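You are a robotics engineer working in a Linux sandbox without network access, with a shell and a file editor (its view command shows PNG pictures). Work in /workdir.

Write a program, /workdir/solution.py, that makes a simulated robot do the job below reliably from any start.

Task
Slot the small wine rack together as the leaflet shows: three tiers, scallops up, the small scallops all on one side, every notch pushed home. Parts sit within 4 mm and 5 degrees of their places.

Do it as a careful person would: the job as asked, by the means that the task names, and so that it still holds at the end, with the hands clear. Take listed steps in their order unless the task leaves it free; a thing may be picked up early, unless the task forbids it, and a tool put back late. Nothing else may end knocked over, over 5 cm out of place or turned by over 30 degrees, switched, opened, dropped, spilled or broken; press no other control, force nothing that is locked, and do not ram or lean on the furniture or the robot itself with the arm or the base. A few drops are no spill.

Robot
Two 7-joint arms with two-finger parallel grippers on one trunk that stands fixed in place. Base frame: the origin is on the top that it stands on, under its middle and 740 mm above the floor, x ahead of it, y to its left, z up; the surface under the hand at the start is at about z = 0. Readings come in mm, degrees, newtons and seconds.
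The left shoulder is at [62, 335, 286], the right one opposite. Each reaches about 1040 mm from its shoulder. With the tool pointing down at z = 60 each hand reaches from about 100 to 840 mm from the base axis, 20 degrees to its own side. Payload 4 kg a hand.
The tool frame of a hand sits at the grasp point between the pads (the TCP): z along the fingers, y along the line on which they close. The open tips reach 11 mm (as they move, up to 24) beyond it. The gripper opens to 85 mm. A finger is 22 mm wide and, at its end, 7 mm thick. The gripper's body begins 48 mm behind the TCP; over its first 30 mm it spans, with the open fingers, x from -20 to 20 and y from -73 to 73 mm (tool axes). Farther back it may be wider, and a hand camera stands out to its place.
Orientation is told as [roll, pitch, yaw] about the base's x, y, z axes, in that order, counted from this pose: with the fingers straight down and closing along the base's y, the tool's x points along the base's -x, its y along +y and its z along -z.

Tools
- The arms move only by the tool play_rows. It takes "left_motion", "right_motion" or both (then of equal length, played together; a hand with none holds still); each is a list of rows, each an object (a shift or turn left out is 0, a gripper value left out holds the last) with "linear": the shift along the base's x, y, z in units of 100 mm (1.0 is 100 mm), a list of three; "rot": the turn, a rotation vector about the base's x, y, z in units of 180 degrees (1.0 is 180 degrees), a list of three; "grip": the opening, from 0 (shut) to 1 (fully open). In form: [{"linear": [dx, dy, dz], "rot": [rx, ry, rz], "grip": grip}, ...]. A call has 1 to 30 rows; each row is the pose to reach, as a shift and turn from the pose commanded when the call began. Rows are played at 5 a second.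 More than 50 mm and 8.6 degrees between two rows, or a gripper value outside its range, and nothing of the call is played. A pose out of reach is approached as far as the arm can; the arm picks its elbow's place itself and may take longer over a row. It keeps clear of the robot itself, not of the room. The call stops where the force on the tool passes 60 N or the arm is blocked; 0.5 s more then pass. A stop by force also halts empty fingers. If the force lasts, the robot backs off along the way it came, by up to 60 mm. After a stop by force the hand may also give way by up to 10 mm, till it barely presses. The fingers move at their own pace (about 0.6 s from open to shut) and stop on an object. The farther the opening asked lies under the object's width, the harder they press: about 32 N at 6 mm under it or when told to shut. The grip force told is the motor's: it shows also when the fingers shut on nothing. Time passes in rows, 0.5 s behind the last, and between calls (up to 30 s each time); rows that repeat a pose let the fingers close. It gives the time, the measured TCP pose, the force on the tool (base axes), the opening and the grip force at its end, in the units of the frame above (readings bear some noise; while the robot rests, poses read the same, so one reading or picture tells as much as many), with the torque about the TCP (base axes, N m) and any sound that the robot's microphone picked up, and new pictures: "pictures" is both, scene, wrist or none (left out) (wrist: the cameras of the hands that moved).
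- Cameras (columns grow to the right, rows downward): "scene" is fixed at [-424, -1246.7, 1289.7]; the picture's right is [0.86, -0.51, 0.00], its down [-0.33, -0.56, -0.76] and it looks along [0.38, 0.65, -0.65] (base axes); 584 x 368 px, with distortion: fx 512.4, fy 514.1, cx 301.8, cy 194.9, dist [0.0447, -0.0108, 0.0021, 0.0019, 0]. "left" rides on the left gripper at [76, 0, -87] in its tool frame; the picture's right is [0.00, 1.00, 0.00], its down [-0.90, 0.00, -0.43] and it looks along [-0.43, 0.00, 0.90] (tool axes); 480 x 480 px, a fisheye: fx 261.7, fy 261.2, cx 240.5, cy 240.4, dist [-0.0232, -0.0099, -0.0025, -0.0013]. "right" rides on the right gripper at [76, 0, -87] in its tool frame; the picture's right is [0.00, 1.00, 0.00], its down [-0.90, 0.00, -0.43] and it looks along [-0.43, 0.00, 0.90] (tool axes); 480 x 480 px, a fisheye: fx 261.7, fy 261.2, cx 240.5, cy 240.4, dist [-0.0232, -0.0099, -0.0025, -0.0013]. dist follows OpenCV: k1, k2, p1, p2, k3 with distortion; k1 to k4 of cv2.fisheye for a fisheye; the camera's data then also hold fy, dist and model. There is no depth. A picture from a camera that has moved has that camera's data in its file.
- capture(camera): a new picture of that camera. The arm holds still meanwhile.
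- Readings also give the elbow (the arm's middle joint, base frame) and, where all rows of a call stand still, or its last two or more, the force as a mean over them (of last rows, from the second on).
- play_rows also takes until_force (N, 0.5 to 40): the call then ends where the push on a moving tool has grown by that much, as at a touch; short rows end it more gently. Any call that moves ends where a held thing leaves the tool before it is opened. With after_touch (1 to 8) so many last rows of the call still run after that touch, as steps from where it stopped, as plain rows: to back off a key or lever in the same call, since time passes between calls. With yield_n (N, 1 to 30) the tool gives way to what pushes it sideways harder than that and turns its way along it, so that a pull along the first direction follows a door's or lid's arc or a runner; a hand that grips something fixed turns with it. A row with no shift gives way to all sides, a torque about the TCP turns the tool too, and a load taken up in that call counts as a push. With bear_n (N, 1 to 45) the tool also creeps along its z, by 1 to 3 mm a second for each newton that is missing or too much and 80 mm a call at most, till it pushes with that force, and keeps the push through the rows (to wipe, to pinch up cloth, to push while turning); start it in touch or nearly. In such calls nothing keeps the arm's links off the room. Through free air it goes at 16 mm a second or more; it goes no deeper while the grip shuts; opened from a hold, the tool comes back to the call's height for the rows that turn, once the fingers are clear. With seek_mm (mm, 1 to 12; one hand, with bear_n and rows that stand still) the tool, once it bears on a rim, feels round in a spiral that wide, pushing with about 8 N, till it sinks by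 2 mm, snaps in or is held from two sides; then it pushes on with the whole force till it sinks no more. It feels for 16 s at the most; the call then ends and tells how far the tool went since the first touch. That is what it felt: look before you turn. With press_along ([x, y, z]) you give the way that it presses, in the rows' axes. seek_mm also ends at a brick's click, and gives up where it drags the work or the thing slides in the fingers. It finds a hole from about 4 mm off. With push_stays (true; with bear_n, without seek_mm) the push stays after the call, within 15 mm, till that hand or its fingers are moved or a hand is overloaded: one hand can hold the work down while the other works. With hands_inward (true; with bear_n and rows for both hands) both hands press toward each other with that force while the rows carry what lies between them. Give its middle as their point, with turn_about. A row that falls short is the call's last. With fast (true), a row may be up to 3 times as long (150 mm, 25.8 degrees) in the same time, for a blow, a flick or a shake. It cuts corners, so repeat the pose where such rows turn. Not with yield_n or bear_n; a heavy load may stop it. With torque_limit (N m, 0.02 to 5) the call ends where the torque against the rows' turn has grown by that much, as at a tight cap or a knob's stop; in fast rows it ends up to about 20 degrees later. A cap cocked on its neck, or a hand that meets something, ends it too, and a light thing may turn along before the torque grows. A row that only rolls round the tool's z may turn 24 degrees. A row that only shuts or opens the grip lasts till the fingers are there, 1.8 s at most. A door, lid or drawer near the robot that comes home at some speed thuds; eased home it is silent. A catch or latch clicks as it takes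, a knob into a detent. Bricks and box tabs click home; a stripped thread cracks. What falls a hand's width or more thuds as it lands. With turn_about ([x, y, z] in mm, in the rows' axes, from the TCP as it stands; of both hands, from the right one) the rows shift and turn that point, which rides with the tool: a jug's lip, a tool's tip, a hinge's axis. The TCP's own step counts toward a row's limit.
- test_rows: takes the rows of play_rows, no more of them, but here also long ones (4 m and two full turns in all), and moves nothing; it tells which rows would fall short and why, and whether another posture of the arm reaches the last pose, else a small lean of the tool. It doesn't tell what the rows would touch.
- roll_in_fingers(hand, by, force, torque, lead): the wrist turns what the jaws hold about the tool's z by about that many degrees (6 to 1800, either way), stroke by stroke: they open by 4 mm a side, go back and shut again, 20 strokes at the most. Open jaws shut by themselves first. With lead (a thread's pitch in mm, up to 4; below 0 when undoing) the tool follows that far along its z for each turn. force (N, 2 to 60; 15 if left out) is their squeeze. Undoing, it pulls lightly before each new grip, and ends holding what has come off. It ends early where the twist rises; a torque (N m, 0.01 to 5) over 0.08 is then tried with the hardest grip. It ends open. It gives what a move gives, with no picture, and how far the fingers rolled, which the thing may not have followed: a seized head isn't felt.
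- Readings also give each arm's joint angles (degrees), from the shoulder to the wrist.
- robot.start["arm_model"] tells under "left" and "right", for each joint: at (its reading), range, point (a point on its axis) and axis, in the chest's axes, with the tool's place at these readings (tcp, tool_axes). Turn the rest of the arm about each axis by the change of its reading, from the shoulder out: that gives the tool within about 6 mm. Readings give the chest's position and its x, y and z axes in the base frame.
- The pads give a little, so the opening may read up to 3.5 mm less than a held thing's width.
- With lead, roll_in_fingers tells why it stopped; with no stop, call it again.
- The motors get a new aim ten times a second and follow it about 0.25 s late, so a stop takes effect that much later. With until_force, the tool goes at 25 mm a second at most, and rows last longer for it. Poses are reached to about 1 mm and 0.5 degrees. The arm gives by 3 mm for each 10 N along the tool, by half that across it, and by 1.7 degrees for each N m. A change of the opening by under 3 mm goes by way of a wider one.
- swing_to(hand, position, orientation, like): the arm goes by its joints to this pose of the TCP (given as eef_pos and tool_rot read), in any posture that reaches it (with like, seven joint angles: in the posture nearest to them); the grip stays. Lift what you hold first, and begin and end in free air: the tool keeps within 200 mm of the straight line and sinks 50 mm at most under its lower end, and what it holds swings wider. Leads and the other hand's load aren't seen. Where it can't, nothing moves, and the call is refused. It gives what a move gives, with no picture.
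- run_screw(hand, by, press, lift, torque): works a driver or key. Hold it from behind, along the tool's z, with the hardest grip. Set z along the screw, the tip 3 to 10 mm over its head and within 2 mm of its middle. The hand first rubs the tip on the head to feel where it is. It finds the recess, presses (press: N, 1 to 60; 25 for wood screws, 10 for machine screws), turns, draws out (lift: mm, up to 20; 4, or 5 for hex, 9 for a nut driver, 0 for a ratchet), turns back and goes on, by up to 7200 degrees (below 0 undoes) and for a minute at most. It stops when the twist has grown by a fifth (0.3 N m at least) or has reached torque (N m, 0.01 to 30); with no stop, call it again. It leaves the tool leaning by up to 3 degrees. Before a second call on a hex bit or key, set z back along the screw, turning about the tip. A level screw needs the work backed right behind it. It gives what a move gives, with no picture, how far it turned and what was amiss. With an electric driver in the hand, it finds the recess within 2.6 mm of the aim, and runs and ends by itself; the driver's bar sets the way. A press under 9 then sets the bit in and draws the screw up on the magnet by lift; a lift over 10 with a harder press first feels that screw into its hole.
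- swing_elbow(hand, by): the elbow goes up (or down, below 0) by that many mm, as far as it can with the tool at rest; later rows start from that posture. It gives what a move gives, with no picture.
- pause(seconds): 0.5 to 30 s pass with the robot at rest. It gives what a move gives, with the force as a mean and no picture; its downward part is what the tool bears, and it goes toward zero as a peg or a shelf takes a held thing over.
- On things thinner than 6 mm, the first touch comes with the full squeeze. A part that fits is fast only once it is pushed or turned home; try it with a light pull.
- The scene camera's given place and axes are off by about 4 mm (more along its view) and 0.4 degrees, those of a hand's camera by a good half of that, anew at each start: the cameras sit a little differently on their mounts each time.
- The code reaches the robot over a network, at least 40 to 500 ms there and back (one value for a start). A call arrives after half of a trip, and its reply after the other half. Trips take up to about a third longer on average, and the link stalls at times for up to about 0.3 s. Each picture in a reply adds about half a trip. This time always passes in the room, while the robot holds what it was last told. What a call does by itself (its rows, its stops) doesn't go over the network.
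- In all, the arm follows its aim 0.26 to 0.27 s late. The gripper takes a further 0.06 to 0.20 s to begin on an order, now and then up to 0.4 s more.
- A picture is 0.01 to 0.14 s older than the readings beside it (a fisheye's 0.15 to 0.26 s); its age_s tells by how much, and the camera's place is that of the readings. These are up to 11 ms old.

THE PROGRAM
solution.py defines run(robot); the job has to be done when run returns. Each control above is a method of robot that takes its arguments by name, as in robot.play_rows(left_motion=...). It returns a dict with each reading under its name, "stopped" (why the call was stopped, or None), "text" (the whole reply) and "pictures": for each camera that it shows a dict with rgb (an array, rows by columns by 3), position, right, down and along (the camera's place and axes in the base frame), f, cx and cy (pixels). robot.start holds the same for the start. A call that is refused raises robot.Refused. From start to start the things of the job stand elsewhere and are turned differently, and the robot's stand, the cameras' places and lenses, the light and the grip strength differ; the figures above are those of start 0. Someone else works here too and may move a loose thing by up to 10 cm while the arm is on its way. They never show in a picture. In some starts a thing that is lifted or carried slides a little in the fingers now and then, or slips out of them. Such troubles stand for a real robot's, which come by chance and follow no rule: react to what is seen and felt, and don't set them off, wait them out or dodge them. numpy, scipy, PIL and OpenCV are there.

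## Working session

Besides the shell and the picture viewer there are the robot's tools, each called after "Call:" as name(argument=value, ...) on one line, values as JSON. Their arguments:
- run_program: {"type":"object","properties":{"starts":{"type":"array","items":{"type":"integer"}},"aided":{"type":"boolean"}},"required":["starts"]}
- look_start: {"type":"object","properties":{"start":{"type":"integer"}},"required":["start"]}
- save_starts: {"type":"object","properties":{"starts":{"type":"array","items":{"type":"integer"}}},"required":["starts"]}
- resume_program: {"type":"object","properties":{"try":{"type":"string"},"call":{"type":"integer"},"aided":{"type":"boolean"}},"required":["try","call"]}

Start 0 reads:
time: 0.0
left_eef_pos: [456.9, 373.7, 264.8]
left_tool_rot: [0.0, 0.0, 0.0]
left_ft_force: [0.2, -0.1, 1.6]
left_moment: [0.01, 0.01, -0.01]
left_grip_width: 85.1
left_gripper_force: 0.1
left_joint angles: [20.8, 16.2, 35.5, 98.2, -10.0, 68.8, -162.7]
left_elbow: [175.0, 291.0, 690.6]
right_eef_pos: [455.3, -64.5, 291.3]
right_tool_rot: [0.1, 0.0, 0.0]
right_ft_force: [-1.0, 0.2, 0.2]
right_moment: [-0.02, 0.01, 0.0]
right_grip_width: 85.2
right_gripper_force: 0.2
right_joint angles: [22.3, 25.0, -17.9, 78.6, 7.6, 77.5, 139.7]
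right_elbow: [225.0, -268.9, 666.9]
chest position: [0.0, -0.0, 285.9]
chest axes: [[1.0, 0.0, 0.0], [0.0, 1.0, 0.0], [0.0, 0.0, 1.0]]
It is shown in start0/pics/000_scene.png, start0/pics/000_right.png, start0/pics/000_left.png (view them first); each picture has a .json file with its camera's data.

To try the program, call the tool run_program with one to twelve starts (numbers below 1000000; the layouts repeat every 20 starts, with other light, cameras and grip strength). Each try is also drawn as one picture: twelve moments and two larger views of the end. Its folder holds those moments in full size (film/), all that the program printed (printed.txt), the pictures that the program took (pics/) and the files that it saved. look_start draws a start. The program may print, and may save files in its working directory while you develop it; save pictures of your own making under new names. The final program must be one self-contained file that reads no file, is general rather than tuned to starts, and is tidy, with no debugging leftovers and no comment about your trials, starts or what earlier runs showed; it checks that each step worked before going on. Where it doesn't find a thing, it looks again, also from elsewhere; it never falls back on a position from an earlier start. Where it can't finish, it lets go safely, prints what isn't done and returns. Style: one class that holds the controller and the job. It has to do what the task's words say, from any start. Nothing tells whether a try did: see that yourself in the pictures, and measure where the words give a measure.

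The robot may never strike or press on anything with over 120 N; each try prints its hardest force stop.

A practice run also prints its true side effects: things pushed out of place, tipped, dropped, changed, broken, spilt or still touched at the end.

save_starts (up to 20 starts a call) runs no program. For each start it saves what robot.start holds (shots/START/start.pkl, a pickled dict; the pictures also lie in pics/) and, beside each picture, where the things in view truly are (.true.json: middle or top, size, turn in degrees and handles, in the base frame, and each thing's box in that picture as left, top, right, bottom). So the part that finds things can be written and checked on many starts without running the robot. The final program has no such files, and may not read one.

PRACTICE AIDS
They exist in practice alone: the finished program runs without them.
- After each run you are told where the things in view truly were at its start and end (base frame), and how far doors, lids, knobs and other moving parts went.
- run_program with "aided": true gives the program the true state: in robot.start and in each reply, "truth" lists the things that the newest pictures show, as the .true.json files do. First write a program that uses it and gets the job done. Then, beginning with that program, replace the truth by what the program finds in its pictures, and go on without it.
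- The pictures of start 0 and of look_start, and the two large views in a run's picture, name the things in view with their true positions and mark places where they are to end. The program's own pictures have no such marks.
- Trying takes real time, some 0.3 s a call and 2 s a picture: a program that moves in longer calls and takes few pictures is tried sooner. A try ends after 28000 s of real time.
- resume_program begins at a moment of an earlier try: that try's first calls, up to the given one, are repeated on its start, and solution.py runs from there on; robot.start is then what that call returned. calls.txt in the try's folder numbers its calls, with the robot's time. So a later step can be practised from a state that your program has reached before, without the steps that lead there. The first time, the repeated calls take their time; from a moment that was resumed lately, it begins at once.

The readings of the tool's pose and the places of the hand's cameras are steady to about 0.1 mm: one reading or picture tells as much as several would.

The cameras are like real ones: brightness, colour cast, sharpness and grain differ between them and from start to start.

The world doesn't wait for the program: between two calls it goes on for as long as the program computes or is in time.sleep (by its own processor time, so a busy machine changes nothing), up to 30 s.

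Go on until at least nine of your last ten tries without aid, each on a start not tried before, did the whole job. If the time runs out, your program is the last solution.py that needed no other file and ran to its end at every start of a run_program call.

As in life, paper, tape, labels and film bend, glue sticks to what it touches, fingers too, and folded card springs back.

```bash
cd /workdir; ls -laR . | head -50; cat start0/pics/*.json; nproc; free -g; python3 -c "import cv2, numpy, scipy; print(cv2.__version__, numpy.__version__, scipy.__version__)"
```

```text
.:
total 16
drwxr-xr-x  4 agent agent 4096 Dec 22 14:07 .
drwxr-xr-x 22 root  root  4096 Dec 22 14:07 ..
drwxr-xr-x  2 agent agent 4096 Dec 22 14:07 pics
drwxr-xr-x  3 agent agent 4096 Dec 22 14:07 start0

./pics:
total 8
drwxr-xr-x 2 agent agent 4096 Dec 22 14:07 .
drwxr-xr-x 4 agent agent 4096 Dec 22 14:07 ..

./start0:
total 12
drwxr-xr-x 3 agent agent 4096 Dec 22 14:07 .
drwxr-xr-x 4 agent agent 4096 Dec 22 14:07 ..
drwxr-xr-x 2 agent agent 4096 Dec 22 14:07 pics

./start0/pics:
total 848
drwxr-xr-x 2 agent agent   4096 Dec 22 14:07 .
drwxr-xr-x 3 agent agent   4096 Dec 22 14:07 ..
-rw-r--r-- 1 agent agent    273 Jan  1  1970 000_left.json
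-rw-r--r-- 1 agent agent 271662 Jan  1  1970 000_left.png
-rw-r--r-- 1 agent agent    271 Jan  1  1970 000_right.json
-rw-r--r-- 1 agent agent 292194 Jan  1  1970 000_right.png
-rw-r--r-- 1 agent agent    277 Jan  1  1970 000_scene.json
-rw-r--r-- 1 agent agent 274779 Jan  1  1970 000_scene.png
{"position": [381.4, 372.4, 351.1], "right": [-0.0009, 1.0, -0.0006], "down": [0.9027, 0.0011, 0.4303], "along": [0.4303, -0.0002, -0.9027], "f": 261.7, "cx": 240.5, "cy": 240.4, "fy": 261.2, "dist": [-0.0232, -0.0099, -0.0025, -0.0013], "model": "fisheye", "age_s": 0.218}{"position": [379.4, -65.3, 376.5], "right": [0.0004, 1.0, 0.0005], "down": [0.9026, -0.0006, 0.4304], "along": [0.4304, 0.0003, -0.9026], "f": 261.7, "cx": 240.5, "cy": 240.4, "fy": 261.2, "dist": [-0.0232, -0.0099, -0.0025, -0.0013], "model": "fisheye", "age_s": 0.245}{"position": [-424.0, -1246.7, 1289.7], "right": [0.8614, -0.5079, 0.0], "down": [-0.3322, -0.5634, -0.7564], "along": [0.3842, 0.6516, -0.6541], "f": 512.4, "cx": 301.8, "cy": 194.9, "fy": 514.1, "dist": [0.0447, -0.0108, 0.0021, 0.0019, 0], "model": "radial", "age_s": 0.119}2
               total        used        free      shared  buff/cache   available
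Mem:               3           0           3           0           0           3
Swap:              0           0           0
4.12.0 2.3.5 1.16.1
```

View /workdir/start0/pics/000_scene.png

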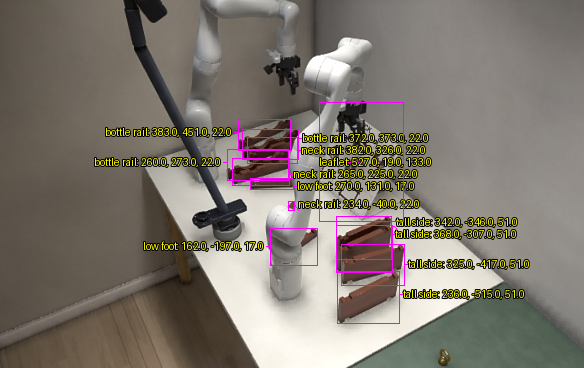

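View /workdir/start0/pics/000_right.png

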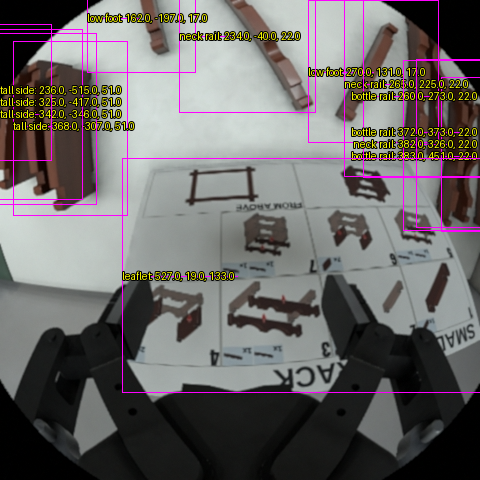

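View /workdir/start0/pics/000_left.png

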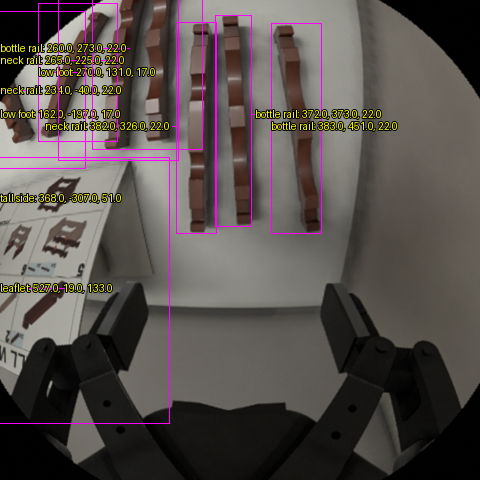

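Call:
save_starts(starts=[0,1,2,3,4,5,6,7,8,9,10,11,12,13,14,15,16,17,18,19])

```text
shots/0: start.pkl, pics/000_scene.true.json, pics/000_right.true.json, pics/000_left.true.json
shots/1: start.pkl, pics/000_scene.true.json, pics/000_right.true.json, pics/000_left.true.json
shots/2: start.pkl, pics/000_scene.true.json, pics/000_right.true.json, pics/000_left.true.json
shots/3: start.pkl, pics/000_scene.true.json, pics/000_right.true.json, pics/000_left.true.json
shots/4: start.pkl, pics/000_scene.true.json, pics/000_right.true.json, pics/000_left.true.json
shots/5: start.pkl, pics/000_scene.true.json, pics/000_right.true.json, pics/000_left.true.json
shots/6: start.pkl, pics/000_scene.true.json, pics/000_right.true.json, pics/000_left.true.json
shots/7: start.pkl, pics/000_scene.true.json, pics/000_right.true.json, pics/000_left.true.json
shots/8: start.pkl, pics/000_scene.true.json, pics/000_right.true.json, pics/000_left.true.json
shots/9: start.pkl, pics/000_scene.true.json, pics/000_right.true.json, pics/000_left.true.json
shots/10: start.pkl, pics/000_scene.true.json, pics/000_right.true.json, pics/000_left.true.json
shots/11: start.pkl, pics/000_scene.true.json, pics/000_right.true.json, pics/000_left.true.json
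shots/12: start.pkl, pics/000_scene.true.json, pics/000_right.true.json, pics/000_left.true.json
shots/13: start.pkl, pics/000_scene.true.json, pics/000_right.true.json, pics/000_left.true.json
shots/14: start.pkl, pics/000_scene.true.json, pics/000_right.true.json, pics/000_left.true.json
shots/15: start.pkl, pics/000_scene.true.json, pics/000_right.true.json, pics/000_left.true.json
shots/16: start.pkl, pics/000_scene.true.json, pics/000_right.true.json, pics/000_left.true.json
shots/17: start.pkl, pics/000_scene.true.json, pics/000_right.true.json, pics/000_left.true.json
shots/18: start.pkl, pics/000_scene.true.json, pics/000_right.true.json, pics/000_left.true.json
shots/19: start.pkl, pics/000_scene.true.json, pics/000_right.true.json, pics/000_left.true.json
```

Call:
look_start(start=1)

```text
time: 0.0
left_eef_pos: [436.5, 450.3, 324.1]
left_tool_rot: [0.0, 0.0, 0.0]
left_ft_force: [-0.9, -0.5, 0.2]
left_moment: [0.0, 0.01, -0.01]
left_grip_width: 85.2
left_gripper_force: 0.0
left_joint angles: [9.4, 12.8, 34.7, 90.6, -7.4, 78.8, -153.9]
left_elbow: [154.5, 319.7, 694.7]
right_eef_pos: [375.4, 25.2, 249.1]
right_tool_rot: [0.0, 0.0, 0.0]
right_ft_force: [0.0, 0.1, -0.9]
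right_moment: [0.01, 0.03, 0.01]
right_grip_width: 85.4
right_gripper_force: 0.1
right_joint angles: [48.0, 25.3, -0.3, 84.7, 0.1, 70.0, 131.7]
right_elbow: [183.3, -201.6, 666.9]
chest position: [-0.0, 0.0, 285.9]
chest axes: [[1.0, 0.0, 0.0], [0.0, 1.0, 0.0], [0.0, 0.0, 1.0]]
pictures: runs/002_start1/pics/000_scene.png, runs/002_start1/pics/000_right.png, runs/002_start1/pics/000_left.png
```

```bash
cd /workdir; ls -R shots/0; cat shots/0/pics/000_scene.true.json; echo; python3 -c "
import pickle
d=pickle.load(open('shots/0/start.pkl','rb'))
for k,v in d.items():
    if k=='pictures':
        for c,p in v.items(): print(c,{a:(b if a!='rgb' else b.shape) for a,b in p.items()})
    else: print(k,repr(v))
"; pip list 2>/dev/null; which gcc g++ cc
```

```text
shots/0:
pics
start.pkl

shots/0/pics:
000_left.json
000_left.png
000_left.true.json
000_right.json
000_right.png
000_right.true.json
000_scene.json
000_scene.png
000_scene.true.json
{"time_s": 0.0, "things": [{"name": "low foot", "centre": [270.0, 131.0, 17.0], "size": [205.0, 18.0, 34.0], "yaw": -26.0, "tilt": 0, "foot_top_z": [0.0, 34.0], "box": [250, 178, 293, 189]}, {"name": "low foot", "centre": [162.0, -197.0, 17.0], "size": [205.0, 18.0, 34.0], "yaw": 14.0, "tilt": 0, "foot_top_z": [0.0, 34.0], "box": [270, 228, 317, 265]}, {"name": "neck rail", "centre": [234.0, -40.0, 22.0], "size": [272.0, 18.0, 44.0], "yaw": 29.0, "tilt": 0, "foot_top_z": [0.0, 44.0], "box": [288, 201, 294, 210]}, {"name": "bottle rail", "centre": [383.0, 451.0, 22.0], "size": [272.0, 18.0, 44.0], "yaw": 10.0, "tilt": 0, "foot_top_z": [0.0, 44.0], "box": [238, 119, 290, 150]}, {"name": "tall side", "centre": [368.0, -307.0, 51.0], "size": [205.0, 18.0, 102.0], "yaw": -1.0, "tilt": 0, "foot_top_z": [0.0, 102.0], "box": [336, 216, 391, 259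]}, {"name": "tall side", "centre": [342.0, -346.0, 51.0], "size": [205.0, 18.0, 102.0], "yaw": 1.0, "tilt": 0, "foot_top_z": [0.0, 102.0], "box": [336, 225, 392, 272]}, {"name": "neck rail", "centre": [265.0, 225.0, 22.0], "size": [272.0, 18.0, 44.0], "yaw": 175.0, "tilt": 0, "foot_top_z": [0.0, 44.0], "box": [232, 158, 289, 185]}, {"name": "bottle rail", "centre": [260.0, 273.0, 22.0], "size": [272.0, 18.0, 44.0], "yaw": 0.0, "tilt": 0, "foot_top_z": [0.0, 44.0], "box": [227, 149, 288, 180]}, {"name": "tall side", "centre": [325.0, -417.0, 51.0], "size": [205.0, 18.0, 102.0], "yaw": -12.0, "tilt": 0, "foot_top_z": [0.0, 102.0], "box": [341, 244, 404, 285]}, {"name": "tall side", "centre": [236.0, -515.0, 51.0], "size": [205.0, 18.0, 102.0], "yaw": -1.0, "tilt": 0, "foot_top_z": [0.0, 102.0], "box": [337, 271, 399, 323]}, {"name": "neck rail", "centre": [382.0, 326.0, 22.0], "size": [272.0, 18.0, 44.0], "yaw": -2.0, "tilt": 0, "foot_top_z": [0.0, 44.0], "box": [247, 137, 297, 163]}, {"name": "bottle rail", "centre": [372.0, 373.0, 22.0], "size": [272.0, 18.0, 44.0], "yaw": 4.0, "tilt": 0, "foot_top_z": [0.0, 44.0], "box": [242, 129, 298, 159]}, {"name": "leaflet", "centre": [527.0, 19.0, 133.0], "size": [420.0, 193.0, 265.0], "yaw": -87.0, "tilt": 0, "foot_top_z": [0.0, 265.0], "box": [319, 102, 403, 221]}]}
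stopped None
text 'time: 0.0\nleft_eef_pos: [456.9, 373.7, 264.8]\nleft_tool_rot: [0.0, 0.0, 0.0]\nleft_ft_force: [0.2, -0.1, 1.6]\nleft_moment: [0.01, 0.01, -0.01]\nleft_grip_width: 85.1\nleft_gripper_force: 0.1\nleft_joint angles: [20.8, 16.2, 35.5, 98.2, -10.0, 68.8, -162.7]\nleft_elbow: [175.0, 291.0, 690.6]\nright_eef_pos: [455.3, -64.5, 291.3]\nright_tool_rot: [0.1, 0.0, 0.0]\nright_ft_force: [-1.0, 0.2, 0.2]\nright_moment: [-0.02, 0.01, 0.0]\nright_grip_width: 85.2\nright_gripper_force: 0.2\nright_joint angles: [22.3, 25.0, -17.9, 78.6, 7.6, 77.5, 139.7]\nright_elbow: [225.0, -268.9, 666.9]\nchest position: [0.0, -0.0, 285.9]\nchest axes: [[1.0, 0.0, 0.0], [0.0, 1.0, 0.0], [0.0, 0.0, 1.0]]'
time 0.0
left_eef_pos [456.9, 373.7, 264.8]
left_tool_rot [0.0, 0.0, 0.0]
left_ft_force [0.2, -0.1, 1.6]
left_moment [0.01, 0.01, -0.01]
left_grip_width 85.1
left_gripper_force 0.1
left_joint angles [20.8, 16.2, 35.5, 98.2, -10.0, 68.8, -162.7]
left_elbow [175.0, 291.0, 690.6]
right_eef_pos [455.3, -64.5, 291.3]
right_tool_rot [0.1, 0.0, 0.0]
right_ft_force [-1.0, 0.2, 0.2]
right_moment [-0.02, 0.01, 0.0]
right_grip_width 85.2
right_gripper_force 0.2
right_joint angles [22.3, 25.0, -17.9, 78.6, 7.6, 77.5, 139.7]
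right_elbow [225.0, -268.9, 666.9]
chest position [0.0, -0.0, 285.9]
chest axes [[1.0, 0.0, 0.0], [0.0, 1.0, 0.0], [0.0, 0.0, 1.0]]
scene {'position': array([ -424. , -1246.7,  1289.7]), 'right': array([ 0.8614, -0.5079,  0.    ]), 'down': array([-0.3322, -0.5634, -0.7564]), 'along': array([ 0.3842,  0.6516, -0.6541]), 'f': 512.4, 'cx': 301.8, 'cy': 194.9, 'fy': 514.1, 'dist': array([ 0.0447, -0.0108,  0.0021,  0.0019,  0.    ]), 'model': 'radial', 'age_s': 0.119, 'rgb': (368, 584, 3)}
right {'position': array([379.4, -65.3, 376.5]), 'right': array([4.e-04, 1.e+00, 5.e-04]), 'down': array([ 9.026e-01, -6.000e-04,  4.304e-01]), 'along': array([ 4.304e-01,  3.000e-04, -9.026e-01]), 'f': 261.7, 'cx': 240.5, 'cy': 240.4, 'fy': 261.2, 'dist': array([-0.0232, -0.0099, -0.0025, -0.0013]), 'model': 'fisheye', 'age_s': 0.245, 'rgb': (480, 480, 3)}
left {'position': array([381.4, 372.4, 351.1]), 'right': array([-9.e-04,  1.e+00, -6.e-04]), 'down': array([0.9027, 0.0011, 0.4303]), 'along': array([ 4.303e-01, -2.000e-04, -9.027e-01]), 'f': 261.7, 'cx': 240.5, 'cy': 240.4, 'fy': 261.2, 'dist': array([-0.0232, -0.0099, -0.0025, -0.0013]), 'model': 'fisheye', 'age_s': 0.218, 'rgb': (480, 480, 3)}
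arm_model {'left': {'at': [20.84, 16.16, 35.54, 98.18, -9.99, 68.85, -162.74], 'range': [[-175.0, 175.0], [-126.0, 126.0], [-175.0, 175.0], [2.0, 145.0], [-175.0, 175.0], [-117.0, 117.0], [-175.0, 175.0]], 'point': [[60.0, 330.0, -128.3], [61.9, 335.0, 0.0], [118.9, 320.1, 202.1], [175.1, 293.2, 403.1], [362.2, 344.8, 326.9], [456.6, 373.9, 288.6], [456.7, 373.7, 121.2]], 'axis': [[0.0, 0.0, -1.0], [0.3557, 0.9346, 0.0], [0.2602, -0.099, 0.9605], [-0.2324, 0.9591, 0.1618], [0.8906, 0.2767, -0.361], [-0.2967, 0.955, 0.0], [-0.0001, 0.0, -1.0]], 'slides': [False, False, False, False, False, False, False], 'tcp': [456.7, 373.7, -20.9], 'tool_axes': [[-1.0, 0.0, 0.0001], [0.0, 1.0, 0.0], [-0.0001, 0.0, -1.0]]}, 'right': {'at': [22.29, 25.03, -17.9, 78.6, 7.61, 77.5, 139.7], 'range': [[-175.0, 175.0], [-126.0, 126.0], [-175.0, 175.0], [2.0, 145.0], [-175.0, 175.0], [-117.0, 117.0], [-175.0, 175.0]], 'point': [[60.0, -330.0, -128.3], [62.0, -335.0, 0.0], [146.8, -307.1, 190.7], [225.3, -268.4, 382.1], [376.6, -131.9, 338.0], [455.4, -64.9, 315.1], [455.3, -64.6, 147.7]], 'axis': [[0.0, 0.0, 1.0], [-0.3793, 0.9253, 0.0], [-0.3915, -0.1605, -0.9061], [-0.6187, 0.7748, 0.1301], [-0.7451, -0.6311, 0.2157], [-0.6462, 0.7631, 0.0007], [-0.0002, -0.0011, 1.0]], 'slides': [False, False, False, False, False, False, False], 'tcp': [455.4, -64.5, 5.6], 'tool_axes': [[-1.0, 0.0007, -0.0002], [0.0007, 1.0, 0.0011], [0.0002, 0.0011, -1.0]]}}which: no gcc in (/usr/local/sbin:/usr/local/bin:/usr/sbin:/usr/bin:/sbin:/bin)
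which: no g++ in (/usr/local/sbin:/usr/local/bin:/usr/sbin:/usr/bin:/sbin:/bin)
which: no cc in (/usr/local/sbin:/usr/local/bin:/usr/sbin:/usr/bin:/sbin:/bin)
```

View /workdir/runs/002_start1/pics/000_scene.png

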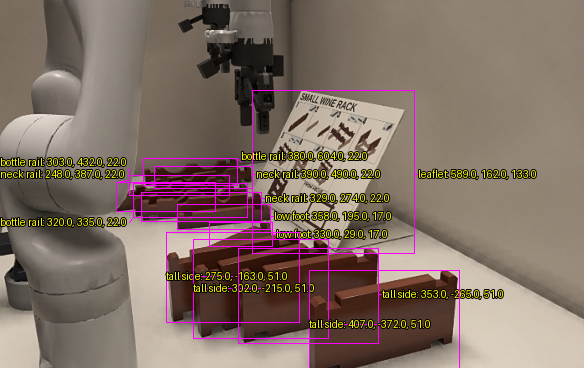

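```bash
cd /workdir; mkdir -p dev view; cat > dev/layouts.py <<'E'
import json,pickle,numpy as np,cv2
from PIL import Image
ims=[]
col={'low foot':(0,160,0),'neck rail':(255,0,0),'bottle rail':(0,0,255),'tall side':(160,0,160),'leaflet':(100,100,100)}
for s in range(20):
    T={}
    for c in ['scene','left','right']:
        for t in json.load(open(f'shots/{s}/pics/000_{c}.true.json'))['things']:
            T[(t['name'],tuple(t['centre']))]=t
    d=pickle.load(open(f'shots/{s}/start.pkl','rb'))
    im=np.full((300,480,3),255,np.uint8)
    P=lambda x,y:(int(240-y*0.3),int(270-x*0.3))
    for t in T.values():
        a=np.radians(t['yaw']);u=np.array([np.cos(a),np.sin(a)]);v=np.array([-u[1],u[0]])
        c=np.array(t['centre'][:2]);L,W=t['size'][:2]
        pts=np.array([P(*(c+i*u*L/2+j*v*W/2)) for i,j in[(1,1),(1,-1),(-1,-1),(-1,1)]])
        cv2.polylines(im,[pts],True,col.get(t['name'],(0,0,0)),1)
    for y in(335,-335): cv2.circle(im,P(62,y),14,(0,0,0),1)
    for h in('left','right'): cv2.drawMarker(im,P(*d[h+'_eef_pos'][:2]),(255,128,0),cv2.MARKER_CROSS,8)
    cv2.putText(im,f'{s} n={len(T)}',(5,15),0,0.5,(0,0,0))
    cv2.rectangle(im,(0,0),(479,299),(0,0,0))
    ims.append(im)
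    print(s,len(T),set(t['name'] for t in T.values())-set(col),d['left_eef_pos'],d['right_eef_pos'],d['pictures']['scene']['position'],d['pictures']['scene']['rgb'].shape,d['pictures']['left']['rgb'].shape,d['pictures']['left']['f'],d['pictures']['left'].get('model'), d['arm_model']['left']['point'][1],d['chest position'],[ (t['centre'],t['yaw']) for t in T.values() if t['name']=='leaflet'])
Image.fromarray(np.vstack([np.hstack(ims[i*4:i*4+4]) for i in range(5)])).save('view/layouts.png')
sc=[cv2.resize(pickle.load(open(f'shots/{s}/start.pkl','rb'))['pictures']['scene']['rgb'],(480,302)) for s in range(20)]
Image.fromarray(np.vstack([np.hstack(sc[i*4:i*4+4]) for i in range(5)])).save('view/scenes.png')
for h in('left','right'):
    sc=[cv2.resize(pickle.load(open(f'shots/{s}/start.pkl','rb'))['pictures'][h]['rgb'],(400,400)) for s in range(20)]
    Image.fromarray(np.vstack([np.hstack(sc[i*5:i*5+5]) for i in range(4)])).save(f'view/{h}s.png')
E
python3 dev/layouts.py
```

```text
0 13 set() [456.9, 373.7, 264.8] [455.3, -64.5, 291.3] [ -424.  -1246.7  1289.7] (368, 584, 3) (480, 480, 3) 261.7 fisheye [61.9, 335.0, 0.0] [0.0, -0.0, 285.9] [([527.0, 19.0, 133.0], -87.0)]
1 13 set() [436.5, 450.3, 324.1] [375.4, 25.2, 249.1] [  65.2 -856.9  402.7] (368, 584, 3) (480, 480, 3) 261.7 fisheye [60.9, 335.3, 0.0] [-0.0, 0.0, 285.9] [([589.0, 162.0, 133.0], -87.0)]
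2 13 set() [364.2, 93.3, 355.3] [427.6, -168.4, 284.1] [  -7.2  -52.3 1139.1] (368, 584, 3) (480, 480, 3) 261.7 fisheye [62.0, 335.0, 0.0] [0.0, 0.1, 285.7] [([580.0, -111.0, 133.0], -95.0)]
3 13 set() [435.2, 550.9, 278.7] [376.2, -4.3, 267.3] [ -58.   -36.4 1141.2] (368, 584, 3) (480, 480, 3) 261.7 fisheye [59.4, 335.3, 0.0] [0.1, 0.0, 286.0] [([619.0, 100.0, 133.0], -90.0)]
4 13 set() [421.4, 395.0, 321.1] [371.9, -55.9, 321.2] [ -66.2  -48.4 1157.7] (368, 584, 3) (480, 480, 3) 261.7 fisheye [63.9, 333.7, 0.0] [-0.0, -0.1, 285.9] [([589.0, 24.0, 133.0], -84.0)]
5 13 set() [379.1, 462.9, 335.8] [375.7, -21.5, 352.8] [ -18.2   73.5 1141. ] (368, 584, 3) (480, 480, 3) 261.7 fisheye [59.1, 335.3, 0.0] [-0.0, -0.0, 285.8] [([601.0, 193.0, 133.0], -91.0)]
6 13 set() [543.1, 17.6, 305.5] [443.0, -471.1, 349.5] [ -377.4 -1328.8  1248.5] (368, 584, 3) (480, 480, 3) 261.7 fisheye [62.3, 334.9, 0.0] [-0.0, -0.0, 286.0] [([583.0, -262.0, 133.0], -91.0)]
7 13 set() [451.6, 86.6, 269.4] [532.4, -363.1, 267.7] [ -70.4  -25.8 1146.2] (368, 584, 3) (480, 480, 3) 261.7 fisheye [61.3, 335.2, 0.0] [0.1, 0.1, 285.9] [([579.0, -179.0, 133.0], -92.0)]
8 13 set() [433.1, 154.4, 333.3] [460.8, -288.0, 311.2] [ -17.    -4.  1175.8] (368, 584, 3) (480, 480, 3) 261.7 fisheye [60.8, 335.3, 0.0] [0.0, 0.2, 285.9] [([572.0, -158.0, 133.0], -93.0)]
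9 13 set() [454.8, 297.0, 269.1] [449.4, -97.1, 312.7] [ -92.1  177.1 1148.4] (368, 584, 3) (480, 480, 3) 261.7 fisheye [56.3, 333.9, 0.0] [0.0, 0.0, 285.9] [([571.0, -33.0, 133.0], -90.0)]
10 13 set() [435.2, 148.5, 313.8] [438.3, -138.2, 345.4] [-183.7  -18.2 1502.5] (368, 584, 3) (480, 480, 3) 261.7 fisheye [60.3, 335.4, 0.0] [-0.0, 0.1, 285.9] [([619.0, -100.0, 133.0], -90.0)]
11 13 set() [473.0, 381.3, 326.3] [441.8, -127.7, 329.6] [ -22.6 -878.8  466.4] (368, 584, 3) (480, 480, 3) 261.7 fisheye [63.5, 334.1, 0.0] [0.1, 0.1, 285.9] [([593.0, 16.0, 133.0], -89.0)]
12 13 set() [541.9, 40.0, 351.7] [465.1, -281.4, 317.5] [ -89.2 -847.7  510.3] (368, 584, 3) (480, 480, 3) 261.7 fisheye [62.2, 334.9, 0.0] [-0.1, 0.0, 285.6] [([606.0, 54.0, 133.0], -87.0)]
13 13 set() [427.6, 619.0, 260.6] [374.4, 36.8, 303.5] [  46.5   53.3 1186.2] (368, 584, 3) (480, 480, 3) 261.7 fisheye [57.6, 334.8, 0.0] [0.1, -0.0, 285.8] [([605.0, 131.0, 133.0], -88.0)]
14 13 set() [503.8, 557.4, 279.3] [375.9, -16.5, 299.1] [-147.2  261.5 1123.2] (368, 584, 3) (480, 480, 3) 261.7 fisheye [59.6, 335.4, 0.0] [0.0, 0.1, 285.8] [([619.0, 200.0, 133.0], -90.0)]
15 13 set() [446.7, 440.0, 327.1] [374.2, -39.4, 284.9] [ -98.8  -67.8 1121.9] (368, 584, 3) (480, 480, 3) 261.7 fisheye [62.1, 335.0, 0.0] [0.0, -0.2, 285.9] [([569.0, 0.0, 133.0], -90.0)]
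16 13 set() [424.0, 573.8, 327.4] [373.6, 45.8, 352.8] [  43.1  236.8 1133.6] (368, 584, 3) (480, 480, 3) 261.7 fisheye [58.7, 335.2, 0.0] [0.0, -0.2, 285.7] [([585.0, 225.0, 133.0], -93.0)]
17 13 set() [380.1, 258.6, 345.4] [444.1, -119.4, 328.6] [ -61.5  186.9 1122.9] (368, 584, 3) (480, 480, 3) 261.7 fisheye [64.5, 327.0, 0.0] [0.1, -0.2, 286.0] [([619.0, 0.0, 133.0], -90.0)]
18 13 set() [374.9, -33.6, 249.5] [385.5, -520.3, 315.2] [-119.7  -12.9 1129.2] (368, 584, 3) (480, 480, 3) 261.7 fisheye [63.3, 334.2, 0.0] [-0.1, 0.0, 285.6] [([548.0, -120.0, 133.0], -92.0)]
19 13 set() [407.2, 476.9, 281.7] [373.5, 44.7, 288.0] [   3.5  111.7 1181.5] (368, 584, 3) (480, 480, 3) 261.7 fisheye [60.4, 335.4, 0.0] [-0.1, -0.1, 285.8] [([564.0, 61.0, 133.0], -92.0)]
```

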